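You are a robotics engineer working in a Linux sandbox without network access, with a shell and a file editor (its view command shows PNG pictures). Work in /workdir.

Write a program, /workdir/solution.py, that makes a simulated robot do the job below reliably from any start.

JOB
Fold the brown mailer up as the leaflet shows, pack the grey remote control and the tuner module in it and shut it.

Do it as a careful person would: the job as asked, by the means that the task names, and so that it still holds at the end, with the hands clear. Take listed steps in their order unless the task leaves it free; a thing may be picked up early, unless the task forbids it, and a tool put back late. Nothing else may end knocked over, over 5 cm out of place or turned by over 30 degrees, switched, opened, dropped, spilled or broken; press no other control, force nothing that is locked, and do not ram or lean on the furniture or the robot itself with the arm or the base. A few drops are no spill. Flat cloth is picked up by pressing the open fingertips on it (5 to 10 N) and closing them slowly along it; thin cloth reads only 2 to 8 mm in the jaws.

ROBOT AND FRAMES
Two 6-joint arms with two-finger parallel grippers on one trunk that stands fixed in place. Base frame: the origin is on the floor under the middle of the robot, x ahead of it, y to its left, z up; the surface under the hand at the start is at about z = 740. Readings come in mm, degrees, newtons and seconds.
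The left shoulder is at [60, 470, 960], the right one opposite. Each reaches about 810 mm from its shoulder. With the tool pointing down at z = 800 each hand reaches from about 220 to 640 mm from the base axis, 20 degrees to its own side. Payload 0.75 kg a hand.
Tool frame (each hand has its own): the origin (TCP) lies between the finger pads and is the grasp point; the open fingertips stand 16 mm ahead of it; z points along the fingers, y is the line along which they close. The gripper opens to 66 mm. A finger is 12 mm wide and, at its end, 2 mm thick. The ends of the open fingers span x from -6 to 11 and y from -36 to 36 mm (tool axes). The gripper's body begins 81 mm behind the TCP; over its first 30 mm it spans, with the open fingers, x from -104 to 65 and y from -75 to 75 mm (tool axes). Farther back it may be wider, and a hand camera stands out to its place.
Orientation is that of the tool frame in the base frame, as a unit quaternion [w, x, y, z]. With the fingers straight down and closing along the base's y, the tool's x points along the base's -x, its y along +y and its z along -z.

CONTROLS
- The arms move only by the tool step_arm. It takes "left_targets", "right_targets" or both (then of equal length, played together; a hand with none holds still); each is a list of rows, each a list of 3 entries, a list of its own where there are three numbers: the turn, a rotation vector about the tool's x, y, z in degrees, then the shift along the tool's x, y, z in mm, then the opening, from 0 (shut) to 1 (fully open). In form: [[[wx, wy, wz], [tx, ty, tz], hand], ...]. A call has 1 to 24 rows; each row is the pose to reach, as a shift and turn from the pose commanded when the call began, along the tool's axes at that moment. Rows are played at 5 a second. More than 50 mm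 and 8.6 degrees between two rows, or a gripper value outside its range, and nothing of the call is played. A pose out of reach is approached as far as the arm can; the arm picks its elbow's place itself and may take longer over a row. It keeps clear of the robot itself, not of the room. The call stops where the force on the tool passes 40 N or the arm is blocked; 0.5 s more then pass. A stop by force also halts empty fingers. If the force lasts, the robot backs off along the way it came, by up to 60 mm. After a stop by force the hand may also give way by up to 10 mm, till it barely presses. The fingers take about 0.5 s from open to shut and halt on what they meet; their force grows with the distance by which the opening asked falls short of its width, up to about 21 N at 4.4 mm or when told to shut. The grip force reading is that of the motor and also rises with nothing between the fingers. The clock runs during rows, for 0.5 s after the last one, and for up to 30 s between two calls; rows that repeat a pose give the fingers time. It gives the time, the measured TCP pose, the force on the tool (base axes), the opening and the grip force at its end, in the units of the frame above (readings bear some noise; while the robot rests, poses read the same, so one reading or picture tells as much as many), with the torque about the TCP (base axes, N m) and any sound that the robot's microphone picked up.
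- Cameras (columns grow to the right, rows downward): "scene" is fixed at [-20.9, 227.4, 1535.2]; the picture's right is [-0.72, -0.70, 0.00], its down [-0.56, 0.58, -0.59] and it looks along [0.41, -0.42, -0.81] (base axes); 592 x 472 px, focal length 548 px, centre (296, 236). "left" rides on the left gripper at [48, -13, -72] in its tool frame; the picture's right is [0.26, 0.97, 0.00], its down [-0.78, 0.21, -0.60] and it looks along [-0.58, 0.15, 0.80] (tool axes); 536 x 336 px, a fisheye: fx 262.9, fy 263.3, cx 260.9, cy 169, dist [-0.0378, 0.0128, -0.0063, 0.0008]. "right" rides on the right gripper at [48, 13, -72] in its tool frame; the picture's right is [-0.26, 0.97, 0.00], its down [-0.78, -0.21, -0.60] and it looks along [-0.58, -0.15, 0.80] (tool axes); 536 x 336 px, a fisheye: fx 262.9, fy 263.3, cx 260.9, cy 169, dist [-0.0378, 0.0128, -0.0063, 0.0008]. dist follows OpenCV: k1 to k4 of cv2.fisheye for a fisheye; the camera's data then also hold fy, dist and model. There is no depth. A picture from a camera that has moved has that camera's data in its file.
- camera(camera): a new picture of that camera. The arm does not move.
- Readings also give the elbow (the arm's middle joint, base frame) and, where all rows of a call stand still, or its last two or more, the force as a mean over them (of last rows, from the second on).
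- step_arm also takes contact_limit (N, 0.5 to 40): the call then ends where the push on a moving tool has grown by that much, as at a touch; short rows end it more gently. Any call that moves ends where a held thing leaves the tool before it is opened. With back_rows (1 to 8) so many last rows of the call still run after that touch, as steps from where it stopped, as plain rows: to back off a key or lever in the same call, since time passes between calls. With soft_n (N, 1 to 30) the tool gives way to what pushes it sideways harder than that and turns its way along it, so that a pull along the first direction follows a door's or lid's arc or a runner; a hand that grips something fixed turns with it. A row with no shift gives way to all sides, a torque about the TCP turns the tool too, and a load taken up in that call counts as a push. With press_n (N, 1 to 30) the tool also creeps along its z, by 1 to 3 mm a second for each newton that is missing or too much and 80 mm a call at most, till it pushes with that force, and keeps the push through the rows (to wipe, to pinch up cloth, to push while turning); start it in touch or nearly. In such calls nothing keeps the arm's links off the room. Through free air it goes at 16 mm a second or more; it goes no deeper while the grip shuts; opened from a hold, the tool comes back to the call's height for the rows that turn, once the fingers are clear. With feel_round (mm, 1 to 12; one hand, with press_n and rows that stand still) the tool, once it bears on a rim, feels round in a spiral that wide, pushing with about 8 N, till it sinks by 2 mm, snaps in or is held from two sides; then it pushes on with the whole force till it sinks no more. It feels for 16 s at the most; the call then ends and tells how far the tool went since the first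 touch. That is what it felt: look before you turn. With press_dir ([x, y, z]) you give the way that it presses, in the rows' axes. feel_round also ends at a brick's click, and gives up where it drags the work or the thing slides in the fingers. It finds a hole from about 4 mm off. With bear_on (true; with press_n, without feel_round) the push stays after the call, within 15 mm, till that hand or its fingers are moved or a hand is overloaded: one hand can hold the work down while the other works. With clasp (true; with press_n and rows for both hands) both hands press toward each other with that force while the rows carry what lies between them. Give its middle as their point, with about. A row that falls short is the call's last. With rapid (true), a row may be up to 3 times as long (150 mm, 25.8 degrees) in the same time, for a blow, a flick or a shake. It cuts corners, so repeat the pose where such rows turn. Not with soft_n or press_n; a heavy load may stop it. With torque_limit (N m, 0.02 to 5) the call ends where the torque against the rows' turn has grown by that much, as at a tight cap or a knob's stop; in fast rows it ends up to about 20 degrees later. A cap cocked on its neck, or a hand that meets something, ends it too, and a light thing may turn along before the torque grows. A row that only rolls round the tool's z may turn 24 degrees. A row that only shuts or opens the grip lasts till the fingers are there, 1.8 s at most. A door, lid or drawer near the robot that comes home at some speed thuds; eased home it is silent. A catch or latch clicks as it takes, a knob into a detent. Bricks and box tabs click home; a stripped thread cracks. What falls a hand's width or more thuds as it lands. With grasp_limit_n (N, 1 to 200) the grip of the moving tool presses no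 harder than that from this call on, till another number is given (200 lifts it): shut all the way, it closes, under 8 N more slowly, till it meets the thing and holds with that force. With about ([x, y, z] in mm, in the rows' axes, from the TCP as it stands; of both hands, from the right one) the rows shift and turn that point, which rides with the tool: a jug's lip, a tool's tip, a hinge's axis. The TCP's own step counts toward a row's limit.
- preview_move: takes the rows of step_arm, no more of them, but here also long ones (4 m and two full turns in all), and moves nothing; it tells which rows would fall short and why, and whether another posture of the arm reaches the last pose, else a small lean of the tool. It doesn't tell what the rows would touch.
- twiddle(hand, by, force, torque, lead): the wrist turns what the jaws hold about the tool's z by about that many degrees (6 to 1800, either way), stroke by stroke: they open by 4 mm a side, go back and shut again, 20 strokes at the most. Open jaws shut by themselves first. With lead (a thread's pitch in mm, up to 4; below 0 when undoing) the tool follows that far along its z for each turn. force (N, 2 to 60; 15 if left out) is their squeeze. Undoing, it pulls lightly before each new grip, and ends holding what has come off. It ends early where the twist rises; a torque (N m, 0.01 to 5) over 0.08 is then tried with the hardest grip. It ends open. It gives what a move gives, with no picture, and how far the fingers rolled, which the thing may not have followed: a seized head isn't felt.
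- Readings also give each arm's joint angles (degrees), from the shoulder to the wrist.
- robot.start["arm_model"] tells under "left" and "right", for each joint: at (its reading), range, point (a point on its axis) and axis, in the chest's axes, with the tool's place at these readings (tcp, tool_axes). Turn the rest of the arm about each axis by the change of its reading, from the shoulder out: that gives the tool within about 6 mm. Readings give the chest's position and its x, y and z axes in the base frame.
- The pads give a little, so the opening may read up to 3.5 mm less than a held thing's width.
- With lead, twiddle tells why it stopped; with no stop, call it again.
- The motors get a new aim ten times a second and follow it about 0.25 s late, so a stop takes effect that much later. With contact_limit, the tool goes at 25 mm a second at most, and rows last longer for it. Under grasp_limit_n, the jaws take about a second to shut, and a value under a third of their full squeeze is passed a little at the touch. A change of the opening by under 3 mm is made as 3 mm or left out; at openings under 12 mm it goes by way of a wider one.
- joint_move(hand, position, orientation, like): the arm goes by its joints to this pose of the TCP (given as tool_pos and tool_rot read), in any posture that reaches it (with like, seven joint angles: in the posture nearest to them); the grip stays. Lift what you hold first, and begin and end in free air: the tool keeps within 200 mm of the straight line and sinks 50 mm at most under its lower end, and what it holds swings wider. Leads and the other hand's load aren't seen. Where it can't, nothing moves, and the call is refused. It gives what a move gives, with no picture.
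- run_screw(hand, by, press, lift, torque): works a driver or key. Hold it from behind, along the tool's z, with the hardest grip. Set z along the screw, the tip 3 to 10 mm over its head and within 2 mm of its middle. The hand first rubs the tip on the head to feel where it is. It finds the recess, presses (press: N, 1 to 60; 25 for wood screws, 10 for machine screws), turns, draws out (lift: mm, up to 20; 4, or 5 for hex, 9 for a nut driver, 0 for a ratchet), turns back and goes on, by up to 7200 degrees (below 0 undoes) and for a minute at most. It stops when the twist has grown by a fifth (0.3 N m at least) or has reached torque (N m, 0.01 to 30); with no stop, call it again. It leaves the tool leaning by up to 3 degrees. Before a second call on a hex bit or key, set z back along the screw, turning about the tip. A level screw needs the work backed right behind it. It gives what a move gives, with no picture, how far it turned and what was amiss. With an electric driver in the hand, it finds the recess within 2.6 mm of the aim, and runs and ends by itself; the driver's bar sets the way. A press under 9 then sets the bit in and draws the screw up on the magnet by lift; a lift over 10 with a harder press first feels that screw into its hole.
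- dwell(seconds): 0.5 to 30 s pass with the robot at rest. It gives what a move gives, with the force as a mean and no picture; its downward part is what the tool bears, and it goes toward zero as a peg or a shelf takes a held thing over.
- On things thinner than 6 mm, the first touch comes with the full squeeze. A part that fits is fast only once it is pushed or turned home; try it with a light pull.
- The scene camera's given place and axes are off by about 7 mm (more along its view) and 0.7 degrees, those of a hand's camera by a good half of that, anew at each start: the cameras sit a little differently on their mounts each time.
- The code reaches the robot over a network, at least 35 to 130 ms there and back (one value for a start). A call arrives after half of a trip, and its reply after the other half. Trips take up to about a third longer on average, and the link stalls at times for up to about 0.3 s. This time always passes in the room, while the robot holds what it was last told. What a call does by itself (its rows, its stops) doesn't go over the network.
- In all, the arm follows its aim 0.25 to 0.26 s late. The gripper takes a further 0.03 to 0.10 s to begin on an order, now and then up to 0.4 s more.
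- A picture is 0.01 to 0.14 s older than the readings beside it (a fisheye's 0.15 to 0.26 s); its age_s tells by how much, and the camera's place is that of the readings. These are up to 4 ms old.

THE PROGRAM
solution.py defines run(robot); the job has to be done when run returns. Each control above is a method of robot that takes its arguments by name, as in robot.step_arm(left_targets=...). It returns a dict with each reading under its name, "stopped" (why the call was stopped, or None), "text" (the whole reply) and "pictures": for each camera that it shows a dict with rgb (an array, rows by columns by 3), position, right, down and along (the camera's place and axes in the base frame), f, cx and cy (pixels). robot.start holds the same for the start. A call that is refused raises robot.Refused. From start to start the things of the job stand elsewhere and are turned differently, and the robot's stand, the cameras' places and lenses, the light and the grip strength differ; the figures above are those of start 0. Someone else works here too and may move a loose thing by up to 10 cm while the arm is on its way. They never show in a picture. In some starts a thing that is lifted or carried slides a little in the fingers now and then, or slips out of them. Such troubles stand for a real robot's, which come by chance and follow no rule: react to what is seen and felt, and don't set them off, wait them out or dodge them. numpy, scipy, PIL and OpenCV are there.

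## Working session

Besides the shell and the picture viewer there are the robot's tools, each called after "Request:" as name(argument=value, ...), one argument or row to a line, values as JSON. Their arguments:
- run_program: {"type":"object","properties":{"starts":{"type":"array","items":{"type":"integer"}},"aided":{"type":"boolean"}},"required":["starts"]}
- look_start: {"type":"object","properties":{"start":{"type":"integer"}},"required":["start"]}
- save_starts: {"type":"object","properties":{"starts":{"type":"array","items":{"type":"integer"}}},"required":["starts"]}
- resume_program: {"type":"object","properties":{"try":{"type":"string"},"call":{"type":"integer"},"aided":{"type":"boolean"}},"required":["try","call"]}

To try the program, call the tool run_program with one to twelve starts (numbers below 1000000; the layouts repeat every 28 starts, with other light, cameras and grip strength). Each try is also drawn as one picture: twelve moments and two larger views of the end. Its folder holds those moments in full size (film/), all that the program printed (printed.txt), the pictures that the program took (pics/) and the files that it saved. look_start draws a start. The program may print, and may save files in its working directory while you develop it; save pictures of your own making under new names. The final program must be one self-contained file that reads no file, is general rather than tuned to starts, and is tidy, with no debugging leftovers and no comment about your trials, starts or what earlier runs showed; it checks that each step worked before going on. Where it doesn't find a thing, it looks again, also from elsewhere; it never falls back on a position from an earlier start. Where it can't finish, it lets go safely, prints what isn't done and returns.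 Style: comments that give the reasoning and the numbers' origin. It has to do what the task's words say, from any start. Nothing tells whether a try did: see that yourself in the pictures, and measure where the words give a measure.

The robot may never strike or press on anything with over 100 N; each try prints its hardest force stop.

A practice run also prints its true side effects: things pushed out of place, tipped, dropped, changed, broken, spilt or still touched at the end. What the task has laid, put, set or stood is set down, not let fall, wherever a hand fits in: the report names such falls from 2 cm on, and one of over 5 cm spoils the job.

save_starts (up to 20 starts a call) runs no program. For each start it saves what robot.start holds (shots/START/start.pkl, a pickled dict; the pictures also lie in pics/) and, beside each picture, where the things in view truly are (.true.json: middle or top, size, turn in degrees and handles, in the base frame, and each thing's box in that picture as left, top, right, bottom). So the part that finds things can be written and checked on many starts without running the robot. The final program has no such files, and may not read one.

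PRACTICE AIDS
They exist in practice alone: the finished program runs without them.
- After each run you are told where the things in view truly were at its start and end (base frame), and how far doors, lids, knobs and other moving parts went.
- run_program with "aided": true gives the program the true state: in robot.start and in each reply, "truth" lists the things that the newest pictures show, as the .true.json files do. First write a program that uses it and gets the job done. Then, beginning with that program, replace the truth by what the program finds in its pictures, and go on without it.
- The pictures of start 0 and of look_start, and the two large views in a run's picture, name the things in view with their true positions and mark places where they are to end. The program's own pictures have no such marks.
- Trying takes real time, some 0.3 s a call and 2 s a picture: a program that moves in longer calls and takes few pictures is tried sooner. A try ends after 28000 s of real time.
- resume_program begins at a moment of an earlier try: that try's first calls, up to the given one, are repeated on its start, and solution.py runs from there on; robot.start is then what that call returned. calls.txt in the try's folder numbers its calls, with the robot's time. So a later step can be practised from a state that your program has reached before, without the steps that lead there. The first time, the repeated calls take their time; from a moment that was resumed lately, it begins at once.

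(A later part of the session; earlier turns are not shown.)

```bash
cd /workdir && wc -l src/*.py && cat mk.sh && cat rs.sh && cat src/h_pack.py
```

```text
  118 src/a_head.py
   73 src/b_model.py
  280 src/c_vision.py
  256 src/d_arms.py
  134 src/e_bench.py
  196 src/f_setup.py
  305 src/g_fold.py
  238 src/h_pack.py
  109 src/probe.py
 1709 total
#!/bin/bash
# mk.sh final | mk.sh [until] [run_dir mark]
cd /workdir; cat src/[a-h]_*.py > solution.py
[ "$1" = final ] && exit
cat src/probe.py >> solution.py
echo "UNTIL = '$1'" >> solution.py
if [ -n "$2" ]; then echo "RESUME = ('$2', '$3')" >> solution.py; grep "MARK $3 " runs/$2/say.txt; else echo "RESUME = None" >> solution.py; fi
[ -f src/extra.py ] && cat src/extra.py >> solution.py
python3 -m py_compile solution.py
#!/bin/bash
# rs.sh N [grep pattern]: say.txt of the last N runs (headline lines only unless a pattern is given)
cd /workdir
for d in $(ls -d runs/* | tail -${1:-1}); do echo "== $d"; if [ -n "$2" ]; then grep -E "$2" $d/say.txt; else grep -vE '^#[0-9]+ \. ' $d/say.txt; fi | cut -c1-${W:-170}; done


# ------------------------------------------------------------------------------------- packing
# The lid stands over the back wall, so a hand only gets into the tray leaning toward the front.
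# Both goods therefore go in at the back, and the first is drawn forward to make room.

INSIDE = ((-35, 90, 190, -80, 85, 0), (-45, 60, 200, -40, 88, 0))      # poses that see the tray's floor


def leaning(bench, turn, x, z, lean, grip=0.0, force=(0, 0, 0)):
    """The row for fingertips in the tray's middle plane, with the jaws closing from front to back."""
    R = rot(Y_AXIS, -lean) @ aim(turn, 90)
    return Row(bench.B @ pose(vec(x, 0, z) - TIP[2] * R[:, 2], R), grip, bench.B[:3, :3] @ force)


def leaning_turn(bench, arm):
    return max((90, -90), key=lambda turn: arm.margin(leaning(bench, turn, 16, 10, 22).pose))


def put_in(bench, name, x, lean, extra):
    """Set a good down in the tray at x; its lower edge is 5 mm plus extra over the fingers' reach."""
    arm, _ = pick(bench, name)
    turn, width = leaning_turn(bench, arm), GOODS[name][0]
    z = CARD + 5 + width / 2 * cos_sin(lean)[1] + extra

    def row(height, grip=0.0):
        # Going down half as slanted as the hand leans keeps both fingers clear of the walls.
        return leaning(bench, turn, x - (height - z) * np.tan(np.radians(lean)) / 2, height, lean, grip)

    outside = Row(pose(230 * arm.sign * Y_AXIS) @ row(120).pose, 0.0)
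    carry(bench, arm, name, arm.line([Row(pose(90 * Z_AXIS) @ arm.row.pose, 0.0)], mm=15))
    carry(bench, arm, name, arm.swing(outside))
    carry(bench, arm, name, arm.line([row(120), row(z + 8)], mm=15))
    bench.go(arm, row(z), mm=3, wait=1)
    bench.grip(arm, (width + 8) / OPEN)
    bench.go(arm, row(z + 25, arm.row.grip), mm=8)
    bench.go(arm, row(130, arm.row.grip), mm=15)
    del bench.goods[name]
    return arm


def find_inside(bench, arm, name, x_range):
    """A good's pose in the tray, in the mailer's frame, or None."""
    view = bench.survey(arm, None, INSIDE)
    allowed = Plan.cover([apply(bench.B, [(x_range[i], y, 0) for i, y in ((0, -55), (1, -55), (1, 55), (0, 55))])])
    score, T = find_block([view], GOODS[name], allowed, CARD)
    T, fit = fit_block(view, pose(CARD * Z_AXIS) @ T, GOODS[name])
    return inv(bench.B) @ T if score > .5 and fit.share > .3 else None


def draw_tuner(bench, arm, start, end):
    """Draw the tuner from one x to another with a fingertip on its top."""
    turn, top = leaning_turn(bench, arm), CARD + GOODS['tuner module'][2] - 1

    def row(x, z, force=(0, 0, 0)):
        # The lean suits the place: clear of the lid at the back, and of the front wall ahead.
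        return leaning(bench, turn, x + 6, z, np.interp(x, (-24, 16), (17.5, 22)), force=force)

    bench.travel(arm, row(-20, 130))
    bench.go(arm, row(start - 6, top + 25), mm=15)
    bench.go(arm, row(start, top), mm=4, wait=1)
    bench.trace(arm, [row(start, top, (0, 0, -2))] * 2
                + [row(x, top, (1.5 * np.sign(end - start), 0, -2)) for x in np.linspace(start, end, 12)])
    bench.go(arm, row(end - 2, 60), row(-20, 130), mm=12)


def pack_tuner(bench):
    bench.survey(bench.right)
    locate_goods(bench, bench.goods)
    arm = put_in(bench, 'tuner module', 16, 22, 0)
    # Its front must stay behind x = -49, where the tuck comes down, and the remote needs 42 mm behind it.
    for _ in range(4):
        T = find_inside(bench, arm, 'tuner module', (-36, 36))
        if T is None:
            raise Trouble('the tuner module is not in the mailer')
        if abs(T[0, 3] + 21) < 5:
            break
        draw_tuner(bench, arm, T[0, 3], -20)
    bench.park(arm)


def pack_remote(bench):
    arm = put_in(bench, 'remote control', 28, 27, 3)
    if find_inside(bench, arm, 'remote control', (5, 36)) is None:
        raise Trouble('the remote control is not in the mailer')
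    bench.park(arm)


# ------------------------------------------------------------------------------ shutting the lid

SHUT_X = 360        # the lid's top is reached only this near


def at_front(bench, arm, x, y, z, grip):
    return bench.at(arm, (x, y, z), aim(-90, 85), grip)


def hold_front(bench, arm):
    """Pinch the front wall from above and press down on it."""
    bench.travel(arm, at_front(bench, arm, -75, 220, 100, .45))
    bench.go(arm, *(at_front(bench, arm, x, 28, z, .45) for x, z in ((-75, 90), (-57, 72), (-57, 38))), mm=15, wait=1)
    bench.grip(arm, 0.0, grasp_limit_n=200)


def free_front(bench, arm):
    bench.press(arm, 4, 0)
    bench.grip(arm, .4)
    bench.go(arm, *(at_front(bench, arm, *point, .4) for point in ((-57, 28, 72), (-75, 28, 90), (-75, 220, 100))))


def crease_tuck(bench, arm):
    """Pinch the tuck from the side and roll it to 112 degrees; it springs back to about 55."""
    lid = panel_frames(bench.angles)['lid']

    def row(angle, y=53, grip=0.0):
        T = lid @ turn_about((TUCK_X, 0, 0), -Y_AXIS, angle) @ pose((TUCK_X + 35, y, 0), aim(-90, 0, 90))
        return bench.at(arm, T[:3, 3], T[:3, :3], grip)

    now = bench.angles['tuck']
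    bench.travel(arm, row(now, 170, .6))
    bench.go(arm, row(now, 53, .6), mm=15, wait=1)
    bench.grip(arm, 0.0, grasp_limit_n=200)
    bench.trace(arm, map(row, [*np.arange(now, 112, 4.5), 112, 112, *range(105, 55, -7)]))
    bench.grip(arm, .4)
    bench.go(arm, row(56, 170, .4), mm=15)
    bench.angles['tuck'] = 54.0


def crease_wing(bench, arm):
    """Sweep a wing round with one fingertip and press it flat on the lid; it springs back to square."""
    lid, name = panel_frames(bench.angles)['lid'], f'{arm.name} wing'

    def row(out, ahead, grip=1.0, force=(0, 0)):
        # Low on the wing, so that the push bends the wing's crease and not the lid's.
        T = lid @ pose((LID_X + 57, WING_Y + out, ahead), aim(-90, 0, -90) @ rot(Y_AXIS, 15))
        return bench.at(arm, T[:3, 3], T[:3, :3], grip, -1, lid[:3, :3] @ (0, *force))

    def behind(angle):
        (c, s), r = cos_sin(angle), np.interp(angle, (30, 90), (45, 39))
        give = np.interp(angle, (0, 25, 50, 100), (0, 6, 6, 0))         # the lid yields to the push
        return row(r * c + 2 * s, r * s - 2 * c + give, force=(-s, c))

    bench.travel(arm, Row(pose(50 * Z_AXIS) @ row(130, -22).pose, 1.0))
    bench.go(arm, row(80, -22), row(45, -22), mm=15)
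    bench.trace(arm, map(behind, range(-20, 143, 6)))
    bench.trace(arm, [row(-32, HALF + 33 * g, g) for g in (.8, .6, .4, .2, .1, 0, 0, 0)], grasp_limit_n=10)
    bench.trace(arm, [row(-32, HALF + 33 * g, g) for g in (.3, .6, 1)]
                + [row(*p) for p in ((-20, 42), (0, 45), (20, 42), (40, 40), (70, 40), (100, 40))], grasp_limit_n=200)
    bench.angles[name] = 91.0


def crease_right(bench):
    left, right = bench.arms
    hold_front(bench, left)
    slide_tray(bench, left, SHUT_X, 0)
    bench.press(left, 3, 6, 8)
    bench.survey(right, None, OVERVIEWS[::-1])
    crease_tuck(bench, right)
    crease_wing(bench, right)
    bench.park(right)
    free_front(bench, left)
    bench.survey(left, {'right wing': range(0, 101, 10), 'tuck': range(0, 91, 10)})
    bench.park(left)


def crease_left(bench):
    left, right = bench.arms
    hold_front(bench, right)
    # The left hand will lie level, 12 cm over the table, and has to clear the neighbour's things.
    slide_tray(bench, right, SHUT_X, min(bench.left_edge - 305, 0))
    bench.press(right, 3, 6, 8)
    bench.survey(left, None, OVERVIEWS[::-1])
    crease_wing(bench, left)
    bench.park(left)
    free_front(bench, right)
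    bench.survey(right, {'left wing': range(0, 101, 10)})


def shut_lid(bench, arm=None, r=38, tucked=121):
    """Tip the lid over with the tuck folded under, and press it home."""
    arm, y = arm or bench.right, 10

    def spots(lid, tuck):
        """The fingers' places on the tuck and on the lid, r from their crease, and the tuck's inward normal."""
        frames = panel_frames({**bench.angles, 'lid': lid, 'tuck': tuck})
        return (apply(frames['tuck'], (TUCK_X + r, y, -HALF)), apply(frames['lid'], (TUCK_X - r, y, -HALF)),
                frames['tuck'][:3, 2])

    def pushing(lid, tuck, pitch, off=0):
        point, _, inward = spots(lid, tuck)
        return bench.at(arm, point - off * inward, aim(0, pitch, 90) @ rot(Y_AXIS, -24), 1.0, -1,
                        inward * np.interp(tuck, (bench.angles['tuck'], 100), (0, 2.5)))

    def spanning(front, rear, force):
        across = rear - front
        R = rot(across, -24) @ aim(0, np.degrees(np.arctan2(across[0], across[2])), 90)
        return bench.at(arm, rear, R, min(norm(across) / OPEN, 1.0), 1, force)

    def clamping(lid, tuck, down=0.0):
        c, s = cos_sin(lid)
        return spanning(*spots(lid, tuck)[:2], (-1.2 * c, 0, -1.2 * s - down))

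    def leaving(lid, down):
        x, _, z = spots(68, tucked)[0]
        front = vec(np.interp(lid, (68, 72, 80, 90), (x, x - 4, -62, -74)), y, np.interp(lid, (68, 90), (z, 72)))
        return spanning(front, spots(lid, tucked)[1], (0, 0, -down))

    steps = vec((bench.angles['lid'], bench.angles['tuck'], 72), (10, 80, 86), (22, 93, 102))
    above = pushing(*steps[0], 25)
    bench.travel(arm, above._replace(pose=pose(200 * arm.sign * Y_AXIS) @ above.pose))
    bench.go(arm, above, pushing(*steps[0], 4), mm=15, wait=1)
    for a, b in zip(steps, steps[1:]):
        bench.trace(arm, [pushing(*step) for step in np.linspace(a, b, 8)[1:]])
    bench.trace(arm, [clamping(*step) for step in np.linspace((22, 96, 2.5), (24, tucked, 1.5), 8)] + [clamping(24, tucked)])
    for lids in (range(27, 46, 3), range(48, 61, 2), range(62, 69, 2)):
        bench.trace(arm, [clamping(lid, tucked) for lid in lids])
    for lids in (range(69, 77), range(78, 91, 2)):
        bench.trace(arm, [leaving(lid, 3) for lid in lids])
    bench.trace(arm, [leaving(90, down) for down in (5, 7, 9, 9)])
    bench.rise(arm, 60)
    bench.angles.update(lid=90.0, tuck=90.0)
    bench.survey(arm, {'lid': range(0, 91, 5)})
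    if bench.angles['lid'] < 84:
        raise Trouble('the lid did not stay shut')
    bench.park(arm)


STEPS = (set_up, make_room, prepare_left, prepare_right, tilt_walls, raise_walls, raise_lid, lock_right, lock_left,
         pack_tuner, pack_remote, crease_right, crease_left, shut_lid)


def run(robot):
    bench = Bench(robot)
    try:
        for step in STEPS:
            step(bench)
    except (Trouble, robot.Refused) as trouble:
        print(f'Not finished: {trouble}.')
```

```bash
cd /workdir && cat src/a_head.py src/b_model.py src/d_arms.py
```

```text
"""Fold the brown mailer, pack the remote control and the tuner module, and shut the lid.

Units are mm, degrees and newtons. Poses are 4x4 matrices.

The mailer's own frame has its origin on the table under the middle of the floor panel, X toward
the lid, Y to the left and z up. Moves are written once, for the left hand on the left side, and
mirrored for the right hand.
"""
import re
from collections import namedtuple

import cv2
import numpy as np
from scipy.ndimage import map_coordinates
from scipy.optimize import least_squares
from scipy.spatial.transform import Rotation

inv, norm = np.linalg.inv, np.linalg.norm
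X_AXIS, Y_AXIS, Z_AXIS = np.eye(3)
TABLE = 740.0


class Trouble(Exception):
    """A move was stopped or cannot be made, or a step did not work."""


class Slipped(Trouble):
    """What the hand carried has left it."""


# ------------------------------------------------------------------------------------ geometry

def vec(*values):
    return np.array(values, float)


def cos_sin(angle):
    return np.cos(np.radians(angle)), np.sin(np.radians(angle))


def rot(axis, angle):
    """Turn about an axis (Rodrigues' formula)."""
    x, y, z = np.asarray(axis, float) / norm(axis)
    c, s = cos_sin(angle)
    K = vec((0, -z, y), (z, 0, -x), (-y, x, 0))
    return np.eye(3) + s * K + (1 - c) * K @ K


def from_rotvec(w):
    return Rotation.from_rotvec(w, degrees=True).as_matrix()


def to_rotvec(R):
    return Rotation.from_matrix(R).as_rotvec(degrees=True)


def pose(p=(0, 0, 0), R=np.eye(3)):
    T = np.eye(4)
    T[:3, :3], T[:3, 3] = R, p
    return T


def from_six(v):
    """Pose from a shift and a rotation vector."""
    return pose(v[:3], from_rotvec(v[3:]))


def to_six(T):
    return np.r_[T[:3, 3], to_rotvec(T[:3, :3])]


def on_table(x, y, yaw):
    return pose((x, y, TABLE), rot(Z_AXIS, yaw))


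def planar(v):
    """Shift in x and y, and turn about z."""
    return pose((v[0], v[1], 0), rot(Z_AXIS, v[2]))


def yaw_of(T):
    return np.degrees(np.arctan2(T[1, 0], T[0, 0]))


def apply(T, points):
    return np.asarray(points, float) @ T[:3, :3].T + T[:3, 3]


def turn_about(point, axis, angle):
    R = rot(axis, angle)
    return pose(vec(*point) - R @ vec(*point), R)


def blend(T0, T1, share):
    return T0 @ from_six(share * to_six(inv(T0) @ T1))


def gap(T0, T1):
    """Distance and angle between two poses."""
    d = to_six(inv(T0) @ T1)
    return norm(d[:3]), norm(d[3:])


def aim(heading, pitch, roll=0.0):
    """Tool axes for fingers that point along a heading and by pitch below level.

    With roll 0 the jaws are level and the hand's camera is underneath.
    """
    return rot(Z_AXIS, heading) @ rot(Y_AXIS, 90 + pitch) @ rot(Z_AXIS, roll)


def dense(corners, step):
    """Points round a polygon, at most step apart."""
    corners = np.asarray(corners, float)
    return np.concatenate([np.linspace(a, b, int(norm(b - a) / step) + 1, endpoint=False)
                           for a, b in zip(corners, np.roll(corners, -1, 0))])


# ---------------------------------------------------------------------------- mailer and goods

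CARD = 2.8                      # thickness of the corrugated card
HALF = CARD / 2
# Creases of the flat blank, as measured on it, in the mailer's frame.
WALL_X, LID_X, TUCK_X, END_X = 56.4, 117.6, 227.2, 282.0
EAR_Y, SIDE_Y, WING_Y = 90.0, 93.3, 82.4


def blank_panels():
    """name: (parent, a point on its crease, the crease's axis, outline); parents come first."""
    def both_sides(half):
        return half + [(x, -y) for x, y in reversed(half)]

    def both_ends(half):
        return half + [(-x, y) for x, y in reversed(half)]

    front = [(-107.5, .1), (-108.8, 5), (-112.5, 8.7), (-117.5, 10), (-117.5, EAR_Y), (-WALL_X, EAR_Y)]
    tuck = [(TUCK_X, 78.5), (260, 78.5), (268.4, 76.8), (275.6, 72), (280.3, 65), (END_X, 56.5)]
    ear = [(60.5, EAR_Y), (60.5, 140), (63, 143), (99.5, 143), (113.3, 118.5), (115.3, EAR_Y)]
    inner = [(54, 161.2), (51, 221), (40, 221), (38, 224), (21, 224), (19, 221)]
    wing = [(120.7, WING_Y), (122.3, 92), (127.5, 103.5), (136.5, 114), (149.5, 125), (166, 135),
            (202.5, 135), (220.5, WING_Y)]
    panels = {
        'floor': (None, None, None, both_sides([(-WALL_X, SIDE_Y), (WALL_X, SIDE_Y)])),
        'front': ('floor', (-WALL_X, 0, 0), Y_AXIS, both_sides(front)),
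        'back': ('floor', (WALL_X, 0, 0), -Y_AXIS, both_sides([(WALL_X, EAR_Y), (LID_X, EAR_Y)])),
        'lid': ('back', (LID_X, 0, 0), -Y_AXIS, both_sides([(LID_X, WING_Y), (TUCK_X, WING_Y)])),
        'tuck': ('lid', (TUCK_X, 0, 0), -Y_AXIS, both_sides(tuck))}
    for side, sign in (('left', 1), ('right', -1)):
        for name, parent, crease, outline in (
                ('front ear', 'front', EAR_Y, [(-x, y) for x, y in ear]),
                ('back ear', 'back', EAR_Y, ear),
                ('outer', 'floor', SIDE_Y, both_ends([(58, SIDE_Y), (58, 154.4)])),
                ('top', f'{side} outer', 154.4, both_ends([(54, 154.4), (54, 161.2)])),
                ('inner', f'{side} top', 161.2, both_ends(inner)),
                ('wing', 'lid', WING_Y, wing)):
            panels[f'{side} {name}'] = (parent, (0, sign * crease, 0), sign * X_AXIS,
                                        [(x, sign * y) for x, y in outline])
    return panels


PANELS = blank_panels()
RIMS = {name: dense(panel[3], 4) for name, panel in PANELS.items()}
# Width, length and height; the tuner's plug, 12 mm long, is left out.
GOODS = {'tuner module': (40, 68, 17), 'remote control': (42, 132, 17)}


def panel_frames(angles):
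    """Where each panel's middle plane goes, in the mailer's frame, at these crease angles."""
    frames = {'floor': pose((0, 0, HALF))}
    for name, (parent, point, axis, _) in PANELS.items():
        if parent:
            frames[name] = frames[parent] @ turn_about(point, axis, angles.get(name, 0.0))
    return frames


def mailer_faces(B, angles):
    """Both faces of every panel, as polygons in the room, for a mailer at pose B."""
    frames = panel_frames(angles)
    return [apply(B @ frames[name], np.c_[rim, np.full(len(rim), z)])
            for name, rim in RIMS.items() for z in (-HALF, HALF)]


def block_faces(T, size):
    """Faces of a block that stands at pose T with its width along x."""
    w, l, h = size[0] / 2, size[1] / 2, size[2]
    ring = [(w, l), (-w, l), (-w, -l), (w, -l)]
    faces = [[(*c, z) for c in ring] for z in (0, h)]
    faces += [[(*a, 0), (*b, 0), (*b, h), (*a, h)] for a, b in zip(ring, ring[1:] + ring[:1])]
    return [apply(T, dense(face, 3)) for face in faces]



# ---------------------------------------------------------------------------------------- arms

# The links after each of the six moving joints, from the robot's arm model, and the joints' ranges
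# (the wrist is kept on one side of straight, so that it never has to flip).
LINKS = vec((0, 0, 0), (59.4, 0, 299.9), (0, 0, 300), (0, 0, 0), (0, 0, 0), (0, 0, 199.8))
JOINT_MIN, JOINT_MAX = vec(-175, -104, 2, -175, 6, -175), vec(175, 70, 178, 175, 126, 175)
# Identified for these arms: degrees by which friction makes a joint trail its command, and
# N m per degree with which it pulls toward it.
JOINT_LAG = vec(.22, .6, .35, .15, .25, .15)
JOINT_STIFFNESS = vec(.75, 4.7, 4, .19, .7, .19)
# Likely sizes of the errors in the readings: joint zeros, the shoulder's place and tilt, the
# camera's place and tilt on the hand, and each joint's sag in degrees per N m.
ERROR_SIZES = vec(.7, .7, .7, 3, 3, 3, 8, 8, 8, .6, .6, .6, 3, 3, 6, .4, .4, .4, .01, .1, .15, .6, .4, .01)
OPEN = 66.0
TIP = vec(2, 0, 16.5)           # where the shut fingertips meet, in the tool's axes
# Corners of a finger up to its widest part; y is counted outward from its pad.
FINGER = vec(*[(x, y, z) for xs, ys, z in (((-3, 8), (0, 2), 16.5), ((-17, 19), (4, 20), -20),
                                           ((-25, 26), (6, 25), -42)) for x in xs for y in ys])

# What a hand is to do: its true pose, its opening (0 to 1) and the force that it is to exert.
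Row = namedtuple('Row', 'pose grip force', defaults=(np.zeros(3),))
# A row as the motors get it: the joint angles, their lead over friction, and the pose to command.
Order = namedtuple('Order', 'row joints lead command')


def joint_margin(q):
    return -180.0 if q is None else float(min((q - JOINT_MIN).min(), (JOINT_MAX - q).min()))


class Arm:
    """One arm: its kinematics, the errors of its readings, and its last order."""

    def __init__(self, name, sign, reply):
        self.name, self.sign = name, sign
        self.mirror = np.diag((1.0, sign, 1.0))
        self.shoulder = vec(60, 470 * sign, 960)
        self.axes = [-sign * Z_AXIS, Y_AXIS, Y_AXIS, -sign * Z_AXIS, Y_AXIS, -sign * Z_AXIS]
        camera_axes = vec((.256 * sign, -.775, -.577), (.967, .206 * sign, .153 * sign), (0, -.597, .802))
        self.mount = pose((48, -12.8 * sign, -71.7), Rotation.from_matrix(camera_axes).as_matrix())
        self.errors = np.zeros(len(ERROR_SIZES))
        self.read(reply)
        self.stand(self.width / OPEN)

    def read(self, reply):
        self.joints = np.delete(reply[f'{self.name}_joint angles'], 2)      # the third is fixed
        turn = Rotation.from_quat(np.roll(reply[f'{self.name}_tool_rot'], -1))
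        self.reading = pose(reply[f'{self.name}_tool_pos'], turn.as_matrix())
        self.width = reply[f'{self.name}_grip_width']

    def stand(self, grip):
        """At the start and after a stop, the robot's command is the pose that it reads."""
        self.order = Order(Row(self.tool(), min(grip, 1.0)), self.joints, np.zeros(6), self.reading)

    @property
    def row(self):
        return self.order.row

    def chain(self, q):
        """The tool's pose at these joint angles, and a point on and the way of each joint's axis."""
        p, R, points, axes = self.shoulder, np.eye(3), [], []
        for angle, axis, link in zip(q, self.axes, LINKS):
            points.append(p)
            axes.append(R @ axis)
            R = R @ rot(axis, angle)
            p = p + R @ link
        return pose(p, R), np.array(points), np.array(axes)

    def solve(self, T):
        """Joint angles for a pose as it would read, or None if it is too far away."""
        wrist = T[:3, 3] - T[:3, :3] @ LINKS[5] - self.shoulder
        upper, fore, offset = norm(LINKS[1]), norm(LINKS[2]), np.arctan2(LINKS[1][0], LINKS[1][2])
        c = (wrist @ wrist - upper ** 2 - fore ** 2) / (2 * upper * fore)
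        if abs(c) > 1:
            return None
        bend = np.arccos(c)
        lift = np.arctan2(norm(wrist[:2]), wrist[2]) - np.arctan2(fore * np.sin(bend), upper + fore * c)
        swing = np.arctan2(wrist[1], wrist[0])
        M = (rot(Z_AXIS, np.degrees(swing)) @ rot(Y_AXIS, np.degrees(lift + bend))).T @ T[:3, :3]
        return np.degrees([-self.sign * swing, lift - offset, bend + offset,
                           -self.sign * np.arctan2(M[1, 2], M[0, 2]), np.arccos(M[2, 2].clip(-1, 1)),
                           -self.sign * np.arctan2(M[2, 1], -M[2, 0])])

    def weights(self, q):
        """N m that the upper arm, forearm and hand (0.8, 0.75 and 0.9 kg) put on each joint."""
        T, points, axes = self.chain(q)
        masses = ((1, .8, (points[1] + points[2]) / 2), (2, .75, .55 * points[2] + .45 * points[3]),
                  (4, .9, points[3] + 90 * T[:3, 2]))
        return sum(kg * 9.81e-3 * np.cross(middle - points, axes)[:, 2] * (np.arange(6) <= last)
                   for last, kg, middle in masses)

    def true_pose(self, q, errors, weights):
        """Where the tool is when the joints read q."""
        shoulder = pose(self.shoulder) @ from_six(errors[6:12]) @ pose(-self.shoulder)
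        return shoulder @ self.chain(q + errors[:6] + weights * errors[18:])[0]

    def pose_at(self, q):
        return self.true_pose(q, self.errors, self.weights(q))

    def tool(self):
        """Where the tool is now. The pose reading is finer than the joint readings."""
        q = self.solve(self.reading)
        return self.pose_at(self.joints if q is None else q)

    def joints_for(self, T):
        """Joint readings at which the tool truly has pose T, or None."""
        guess = T
        for _ in range(3):
            q = self.solve(guess)
            if q is None:
                return None
            guess = guess @ inv(self.pose_at(q)) @ T
        return self.solve(guess)

    def margin(self, T):
        """Degrees left to the nearest joint limit at pose T; negative if it is out of reach."""
        return joint_margin(self.joints_for(T))

    def next_order(self, last, row):
        """The order that brings the tool from the last one to a row.

        The joints are springs, so the command has to lie beyond the wanted pose: by their friction
        in the way they last moved, and by as much as they give under the wanted force.
        """
        q = self.joints_for(row.pose)
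        if joint_margin(q) < 1 or abs(q - last.joints).max() > 100:
            raise Trouble(f'the {self.name} hand cannot reach {row.pose[:3, 3].round()}')
        lead = np.clip(last.lead + 4 * (q - last.joints), -JOINT_LAG, JOINT_LAG)
        T, points, axes = self.chain(q)
        give = np.cross(axes, apply(T, TIP) - points) @ row.force / 1000 / JOINT_STIFFNESS
        return Order(row, q, lead, self.chain(q + lead + give)[0])

    def line(self, rows, mm=30, deg=6):
        """Rows in straight lines through the given ones, at most mm and deg apart."""
        path, start = [], self.row.pose
        for row in rows:
            distance, angle = gap(start, row.pose)
            n = int(max(distance / mm, angle / deg)) + 1
            path += [row._replace(pose=blend(start, row.pose, k / n)) for k in range(1, n + 1)]
            start = row.pose
        return path

    def swing(self, row):
        """Rows to a far pose with all joints turning evenly, which keeps them within their ranges."""
        start, end = self.order.joints, self.joints_for(row.pose)
        if joint_margin(end) < 1:
            raise Trouble(f'the {self.name} hand cannot reach {row.pose[:3, 3].round()}')
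        shares = np.linspace(0, 1, int(abs(end - start).max() / 3) + 2)
        poses = [self.pose_at(start + s * (end - start)) for s in shares]
        steps = np.cumsum([0] + [max(gap(a, b) / vec(30, 6)) + 1e-6 for a, b in zip(poses, poses[1:])])
        shares = np.interp(np.linspace(0, steps[-1], int(steps[-1]) + 2)[1:], steps, shares)
        return [row._replace(pose=self.pose_at(start + s * (end - start))) for s in shares]


class Rig:
    """Moves both arms and takes pictures."""

    def __init__(self, robot):
        self.robot = robot
        self.arms = self.left, self.right = Arm('left', 1, robot.start), Arm('right', -1, robot.start)
        self.clicks = 0

    def other(self, arm):
        return self.right if arm is self.left else self.left

    @staticmethod
    def orders_for(paths):
        """Orders for paths played together, with rows put in between where a step is too long."""
        orders = {arm: [arm.order] for arm in paths}
        for i in range(max(map(len, paths.values()))):
            moves = {arm: (orders[arm][-1], arm.next_order(orders[arm][-1], path[min(i, len(path) - 1)]))
                     for arm, path in paths.items()}
            # The robot takes up to 50 mm and 8.6 degrees a row.
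            n = 1 + int(max(max(*gap(a.command, b.command) / vec(42, 7.8), abs(b.joints - a.joints).max() / 14)
                            for a, b in moves.values()))
            for arm, (a, b) in moves.items():
                for share in np.arange(1, n) / n:
                    row = Row(blend(a.row.pose, b.row.pose, share), b.row.grip,
                              a.row.force + share * (b.row.force - a.row.force))
                    orders[arm].append(arm.next_order(orders[arm][-1], row))
                orders[arm].append(arm.next_order(orders[arm][-1], b.row) if n > 1 else b)
        return {arm: path[1:] for arm, path in orders.items()}

    def play(self, paths, carrying=False, **options):
        """Play rows for one hand or both. Nothing moves unless all of them are within reach."""
        orders = self.orders_for(paths)
        while all(orders.values()):
            targets = {}
            for arm, path in orders.items():
                steps = [to_six(inv(arm.order.command) @ order.command).tolist() for order in path[:24]]
                targets[f'{arm.name}_targets'] = [[s[3:], s[:3], float(o.row.grip)] for s, o in zip(steps, path)]
            reply = self.robot.step_arm(**targets, **options)
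            self.clicks += str(reply.get('heard')).count('click')
            for arm in self.arms:
                arm.read(reply)
            if reply['stopped']:
                orders = self.after_stop(reply['stopped'], orders, carrying)
                continue
            for arm, path in orders.items():
                arm.order, orders[arm] = path[:24][-1], path[24:]
            if any('out of reach' in key for key in reply):
                raise Trouble('the robot would not go all the way')

    def after_stop(self, why, orders, carrying):
        """Orders for the rest of a move that was cut short by card sliding out of the jaws.

        A stop also ends the other hand's push, so that is taken up again. Other stops are trouble.
        """
        number = re.search(r'row (\d+)', why)
        done = int(number[1]) if number else 1
        rest = {arm: [order.row for order in orders.get(arm, [arm.order])] for arm in self.arms}
        rest = {arm: rows[min(done, len(rows)) - 1:] for arm, rows in rest.items()}
        for arm in self.arms:
            arm.stand(rest[arm][0].grip)
        if 'left the tool' not in why:
            raise Trouble(why)
        if carrying:
            raise Slipped(why)
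        return self.orders_for(rest)

    def trace(self, arm, rows, **options):
        self.play({arm: list(rows)}, **options)

    def go(self, arm, *rows, mm=30, deg=6, wait=0, **options):
        """Straight lines through rows, then wait so many rows for the arm or the fingers."""
        self.trace(arm, arm.line(rows, mm, deg) + [rows[-1]] * wait, **options)

    def travel(self, arm, row, wait=0, **options):
        self.trace(arm, arm.swing(row) + [row] * wait, **options)

    def grip(self, arm, opening, **options):
        """Move only the fingers; three rows give them their half second."""
        self.trace(arm, [arm.row._replace(grip=opening)] * 3, **options)

    def press(self, arm, *forces):
        """Push down with these forces, one a row."""
        self.trace(arm, [arm.row._replace(force=-force * Z_AXIS) for force in forces])

    def rise(self, arm, height, **options):
        self.go(arm, Row(pose(height * Z_AXIS) @ arm.row.pose, arm.row.grip), **options)

    def park(self, *arms):
        """Open hands, pointing down, high up and 330 mm to their own side."""
        self.play({arm: arm.swing(Row(pose((330, 330 * arm.sign, 1000), aim(-20 * arm.sign, 90)), 1.0))
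                   for arm in arms})

    def look(self, arm=None):
        """A view from a hand's camera, or from the scene camera."""
        name = arm.name if arm else 'scene'
        picture = self.robot.camera(camera=name)['pictures'][name]
        if not arm:
            return View(picture, stated_pose(picture))
        arm.reading = stated_pose(picture) @ inv(arm.mount)
        mount = arm.mount @ from_six(arm.errors[12:18])
        fingers = [apply(inv(mount), (FINGER + (0, arm.width / 2, 0)) * (1, side, 1)) for side in (1, -1)]
        return View(picture, arm.tool() @ mount, fingers)
```

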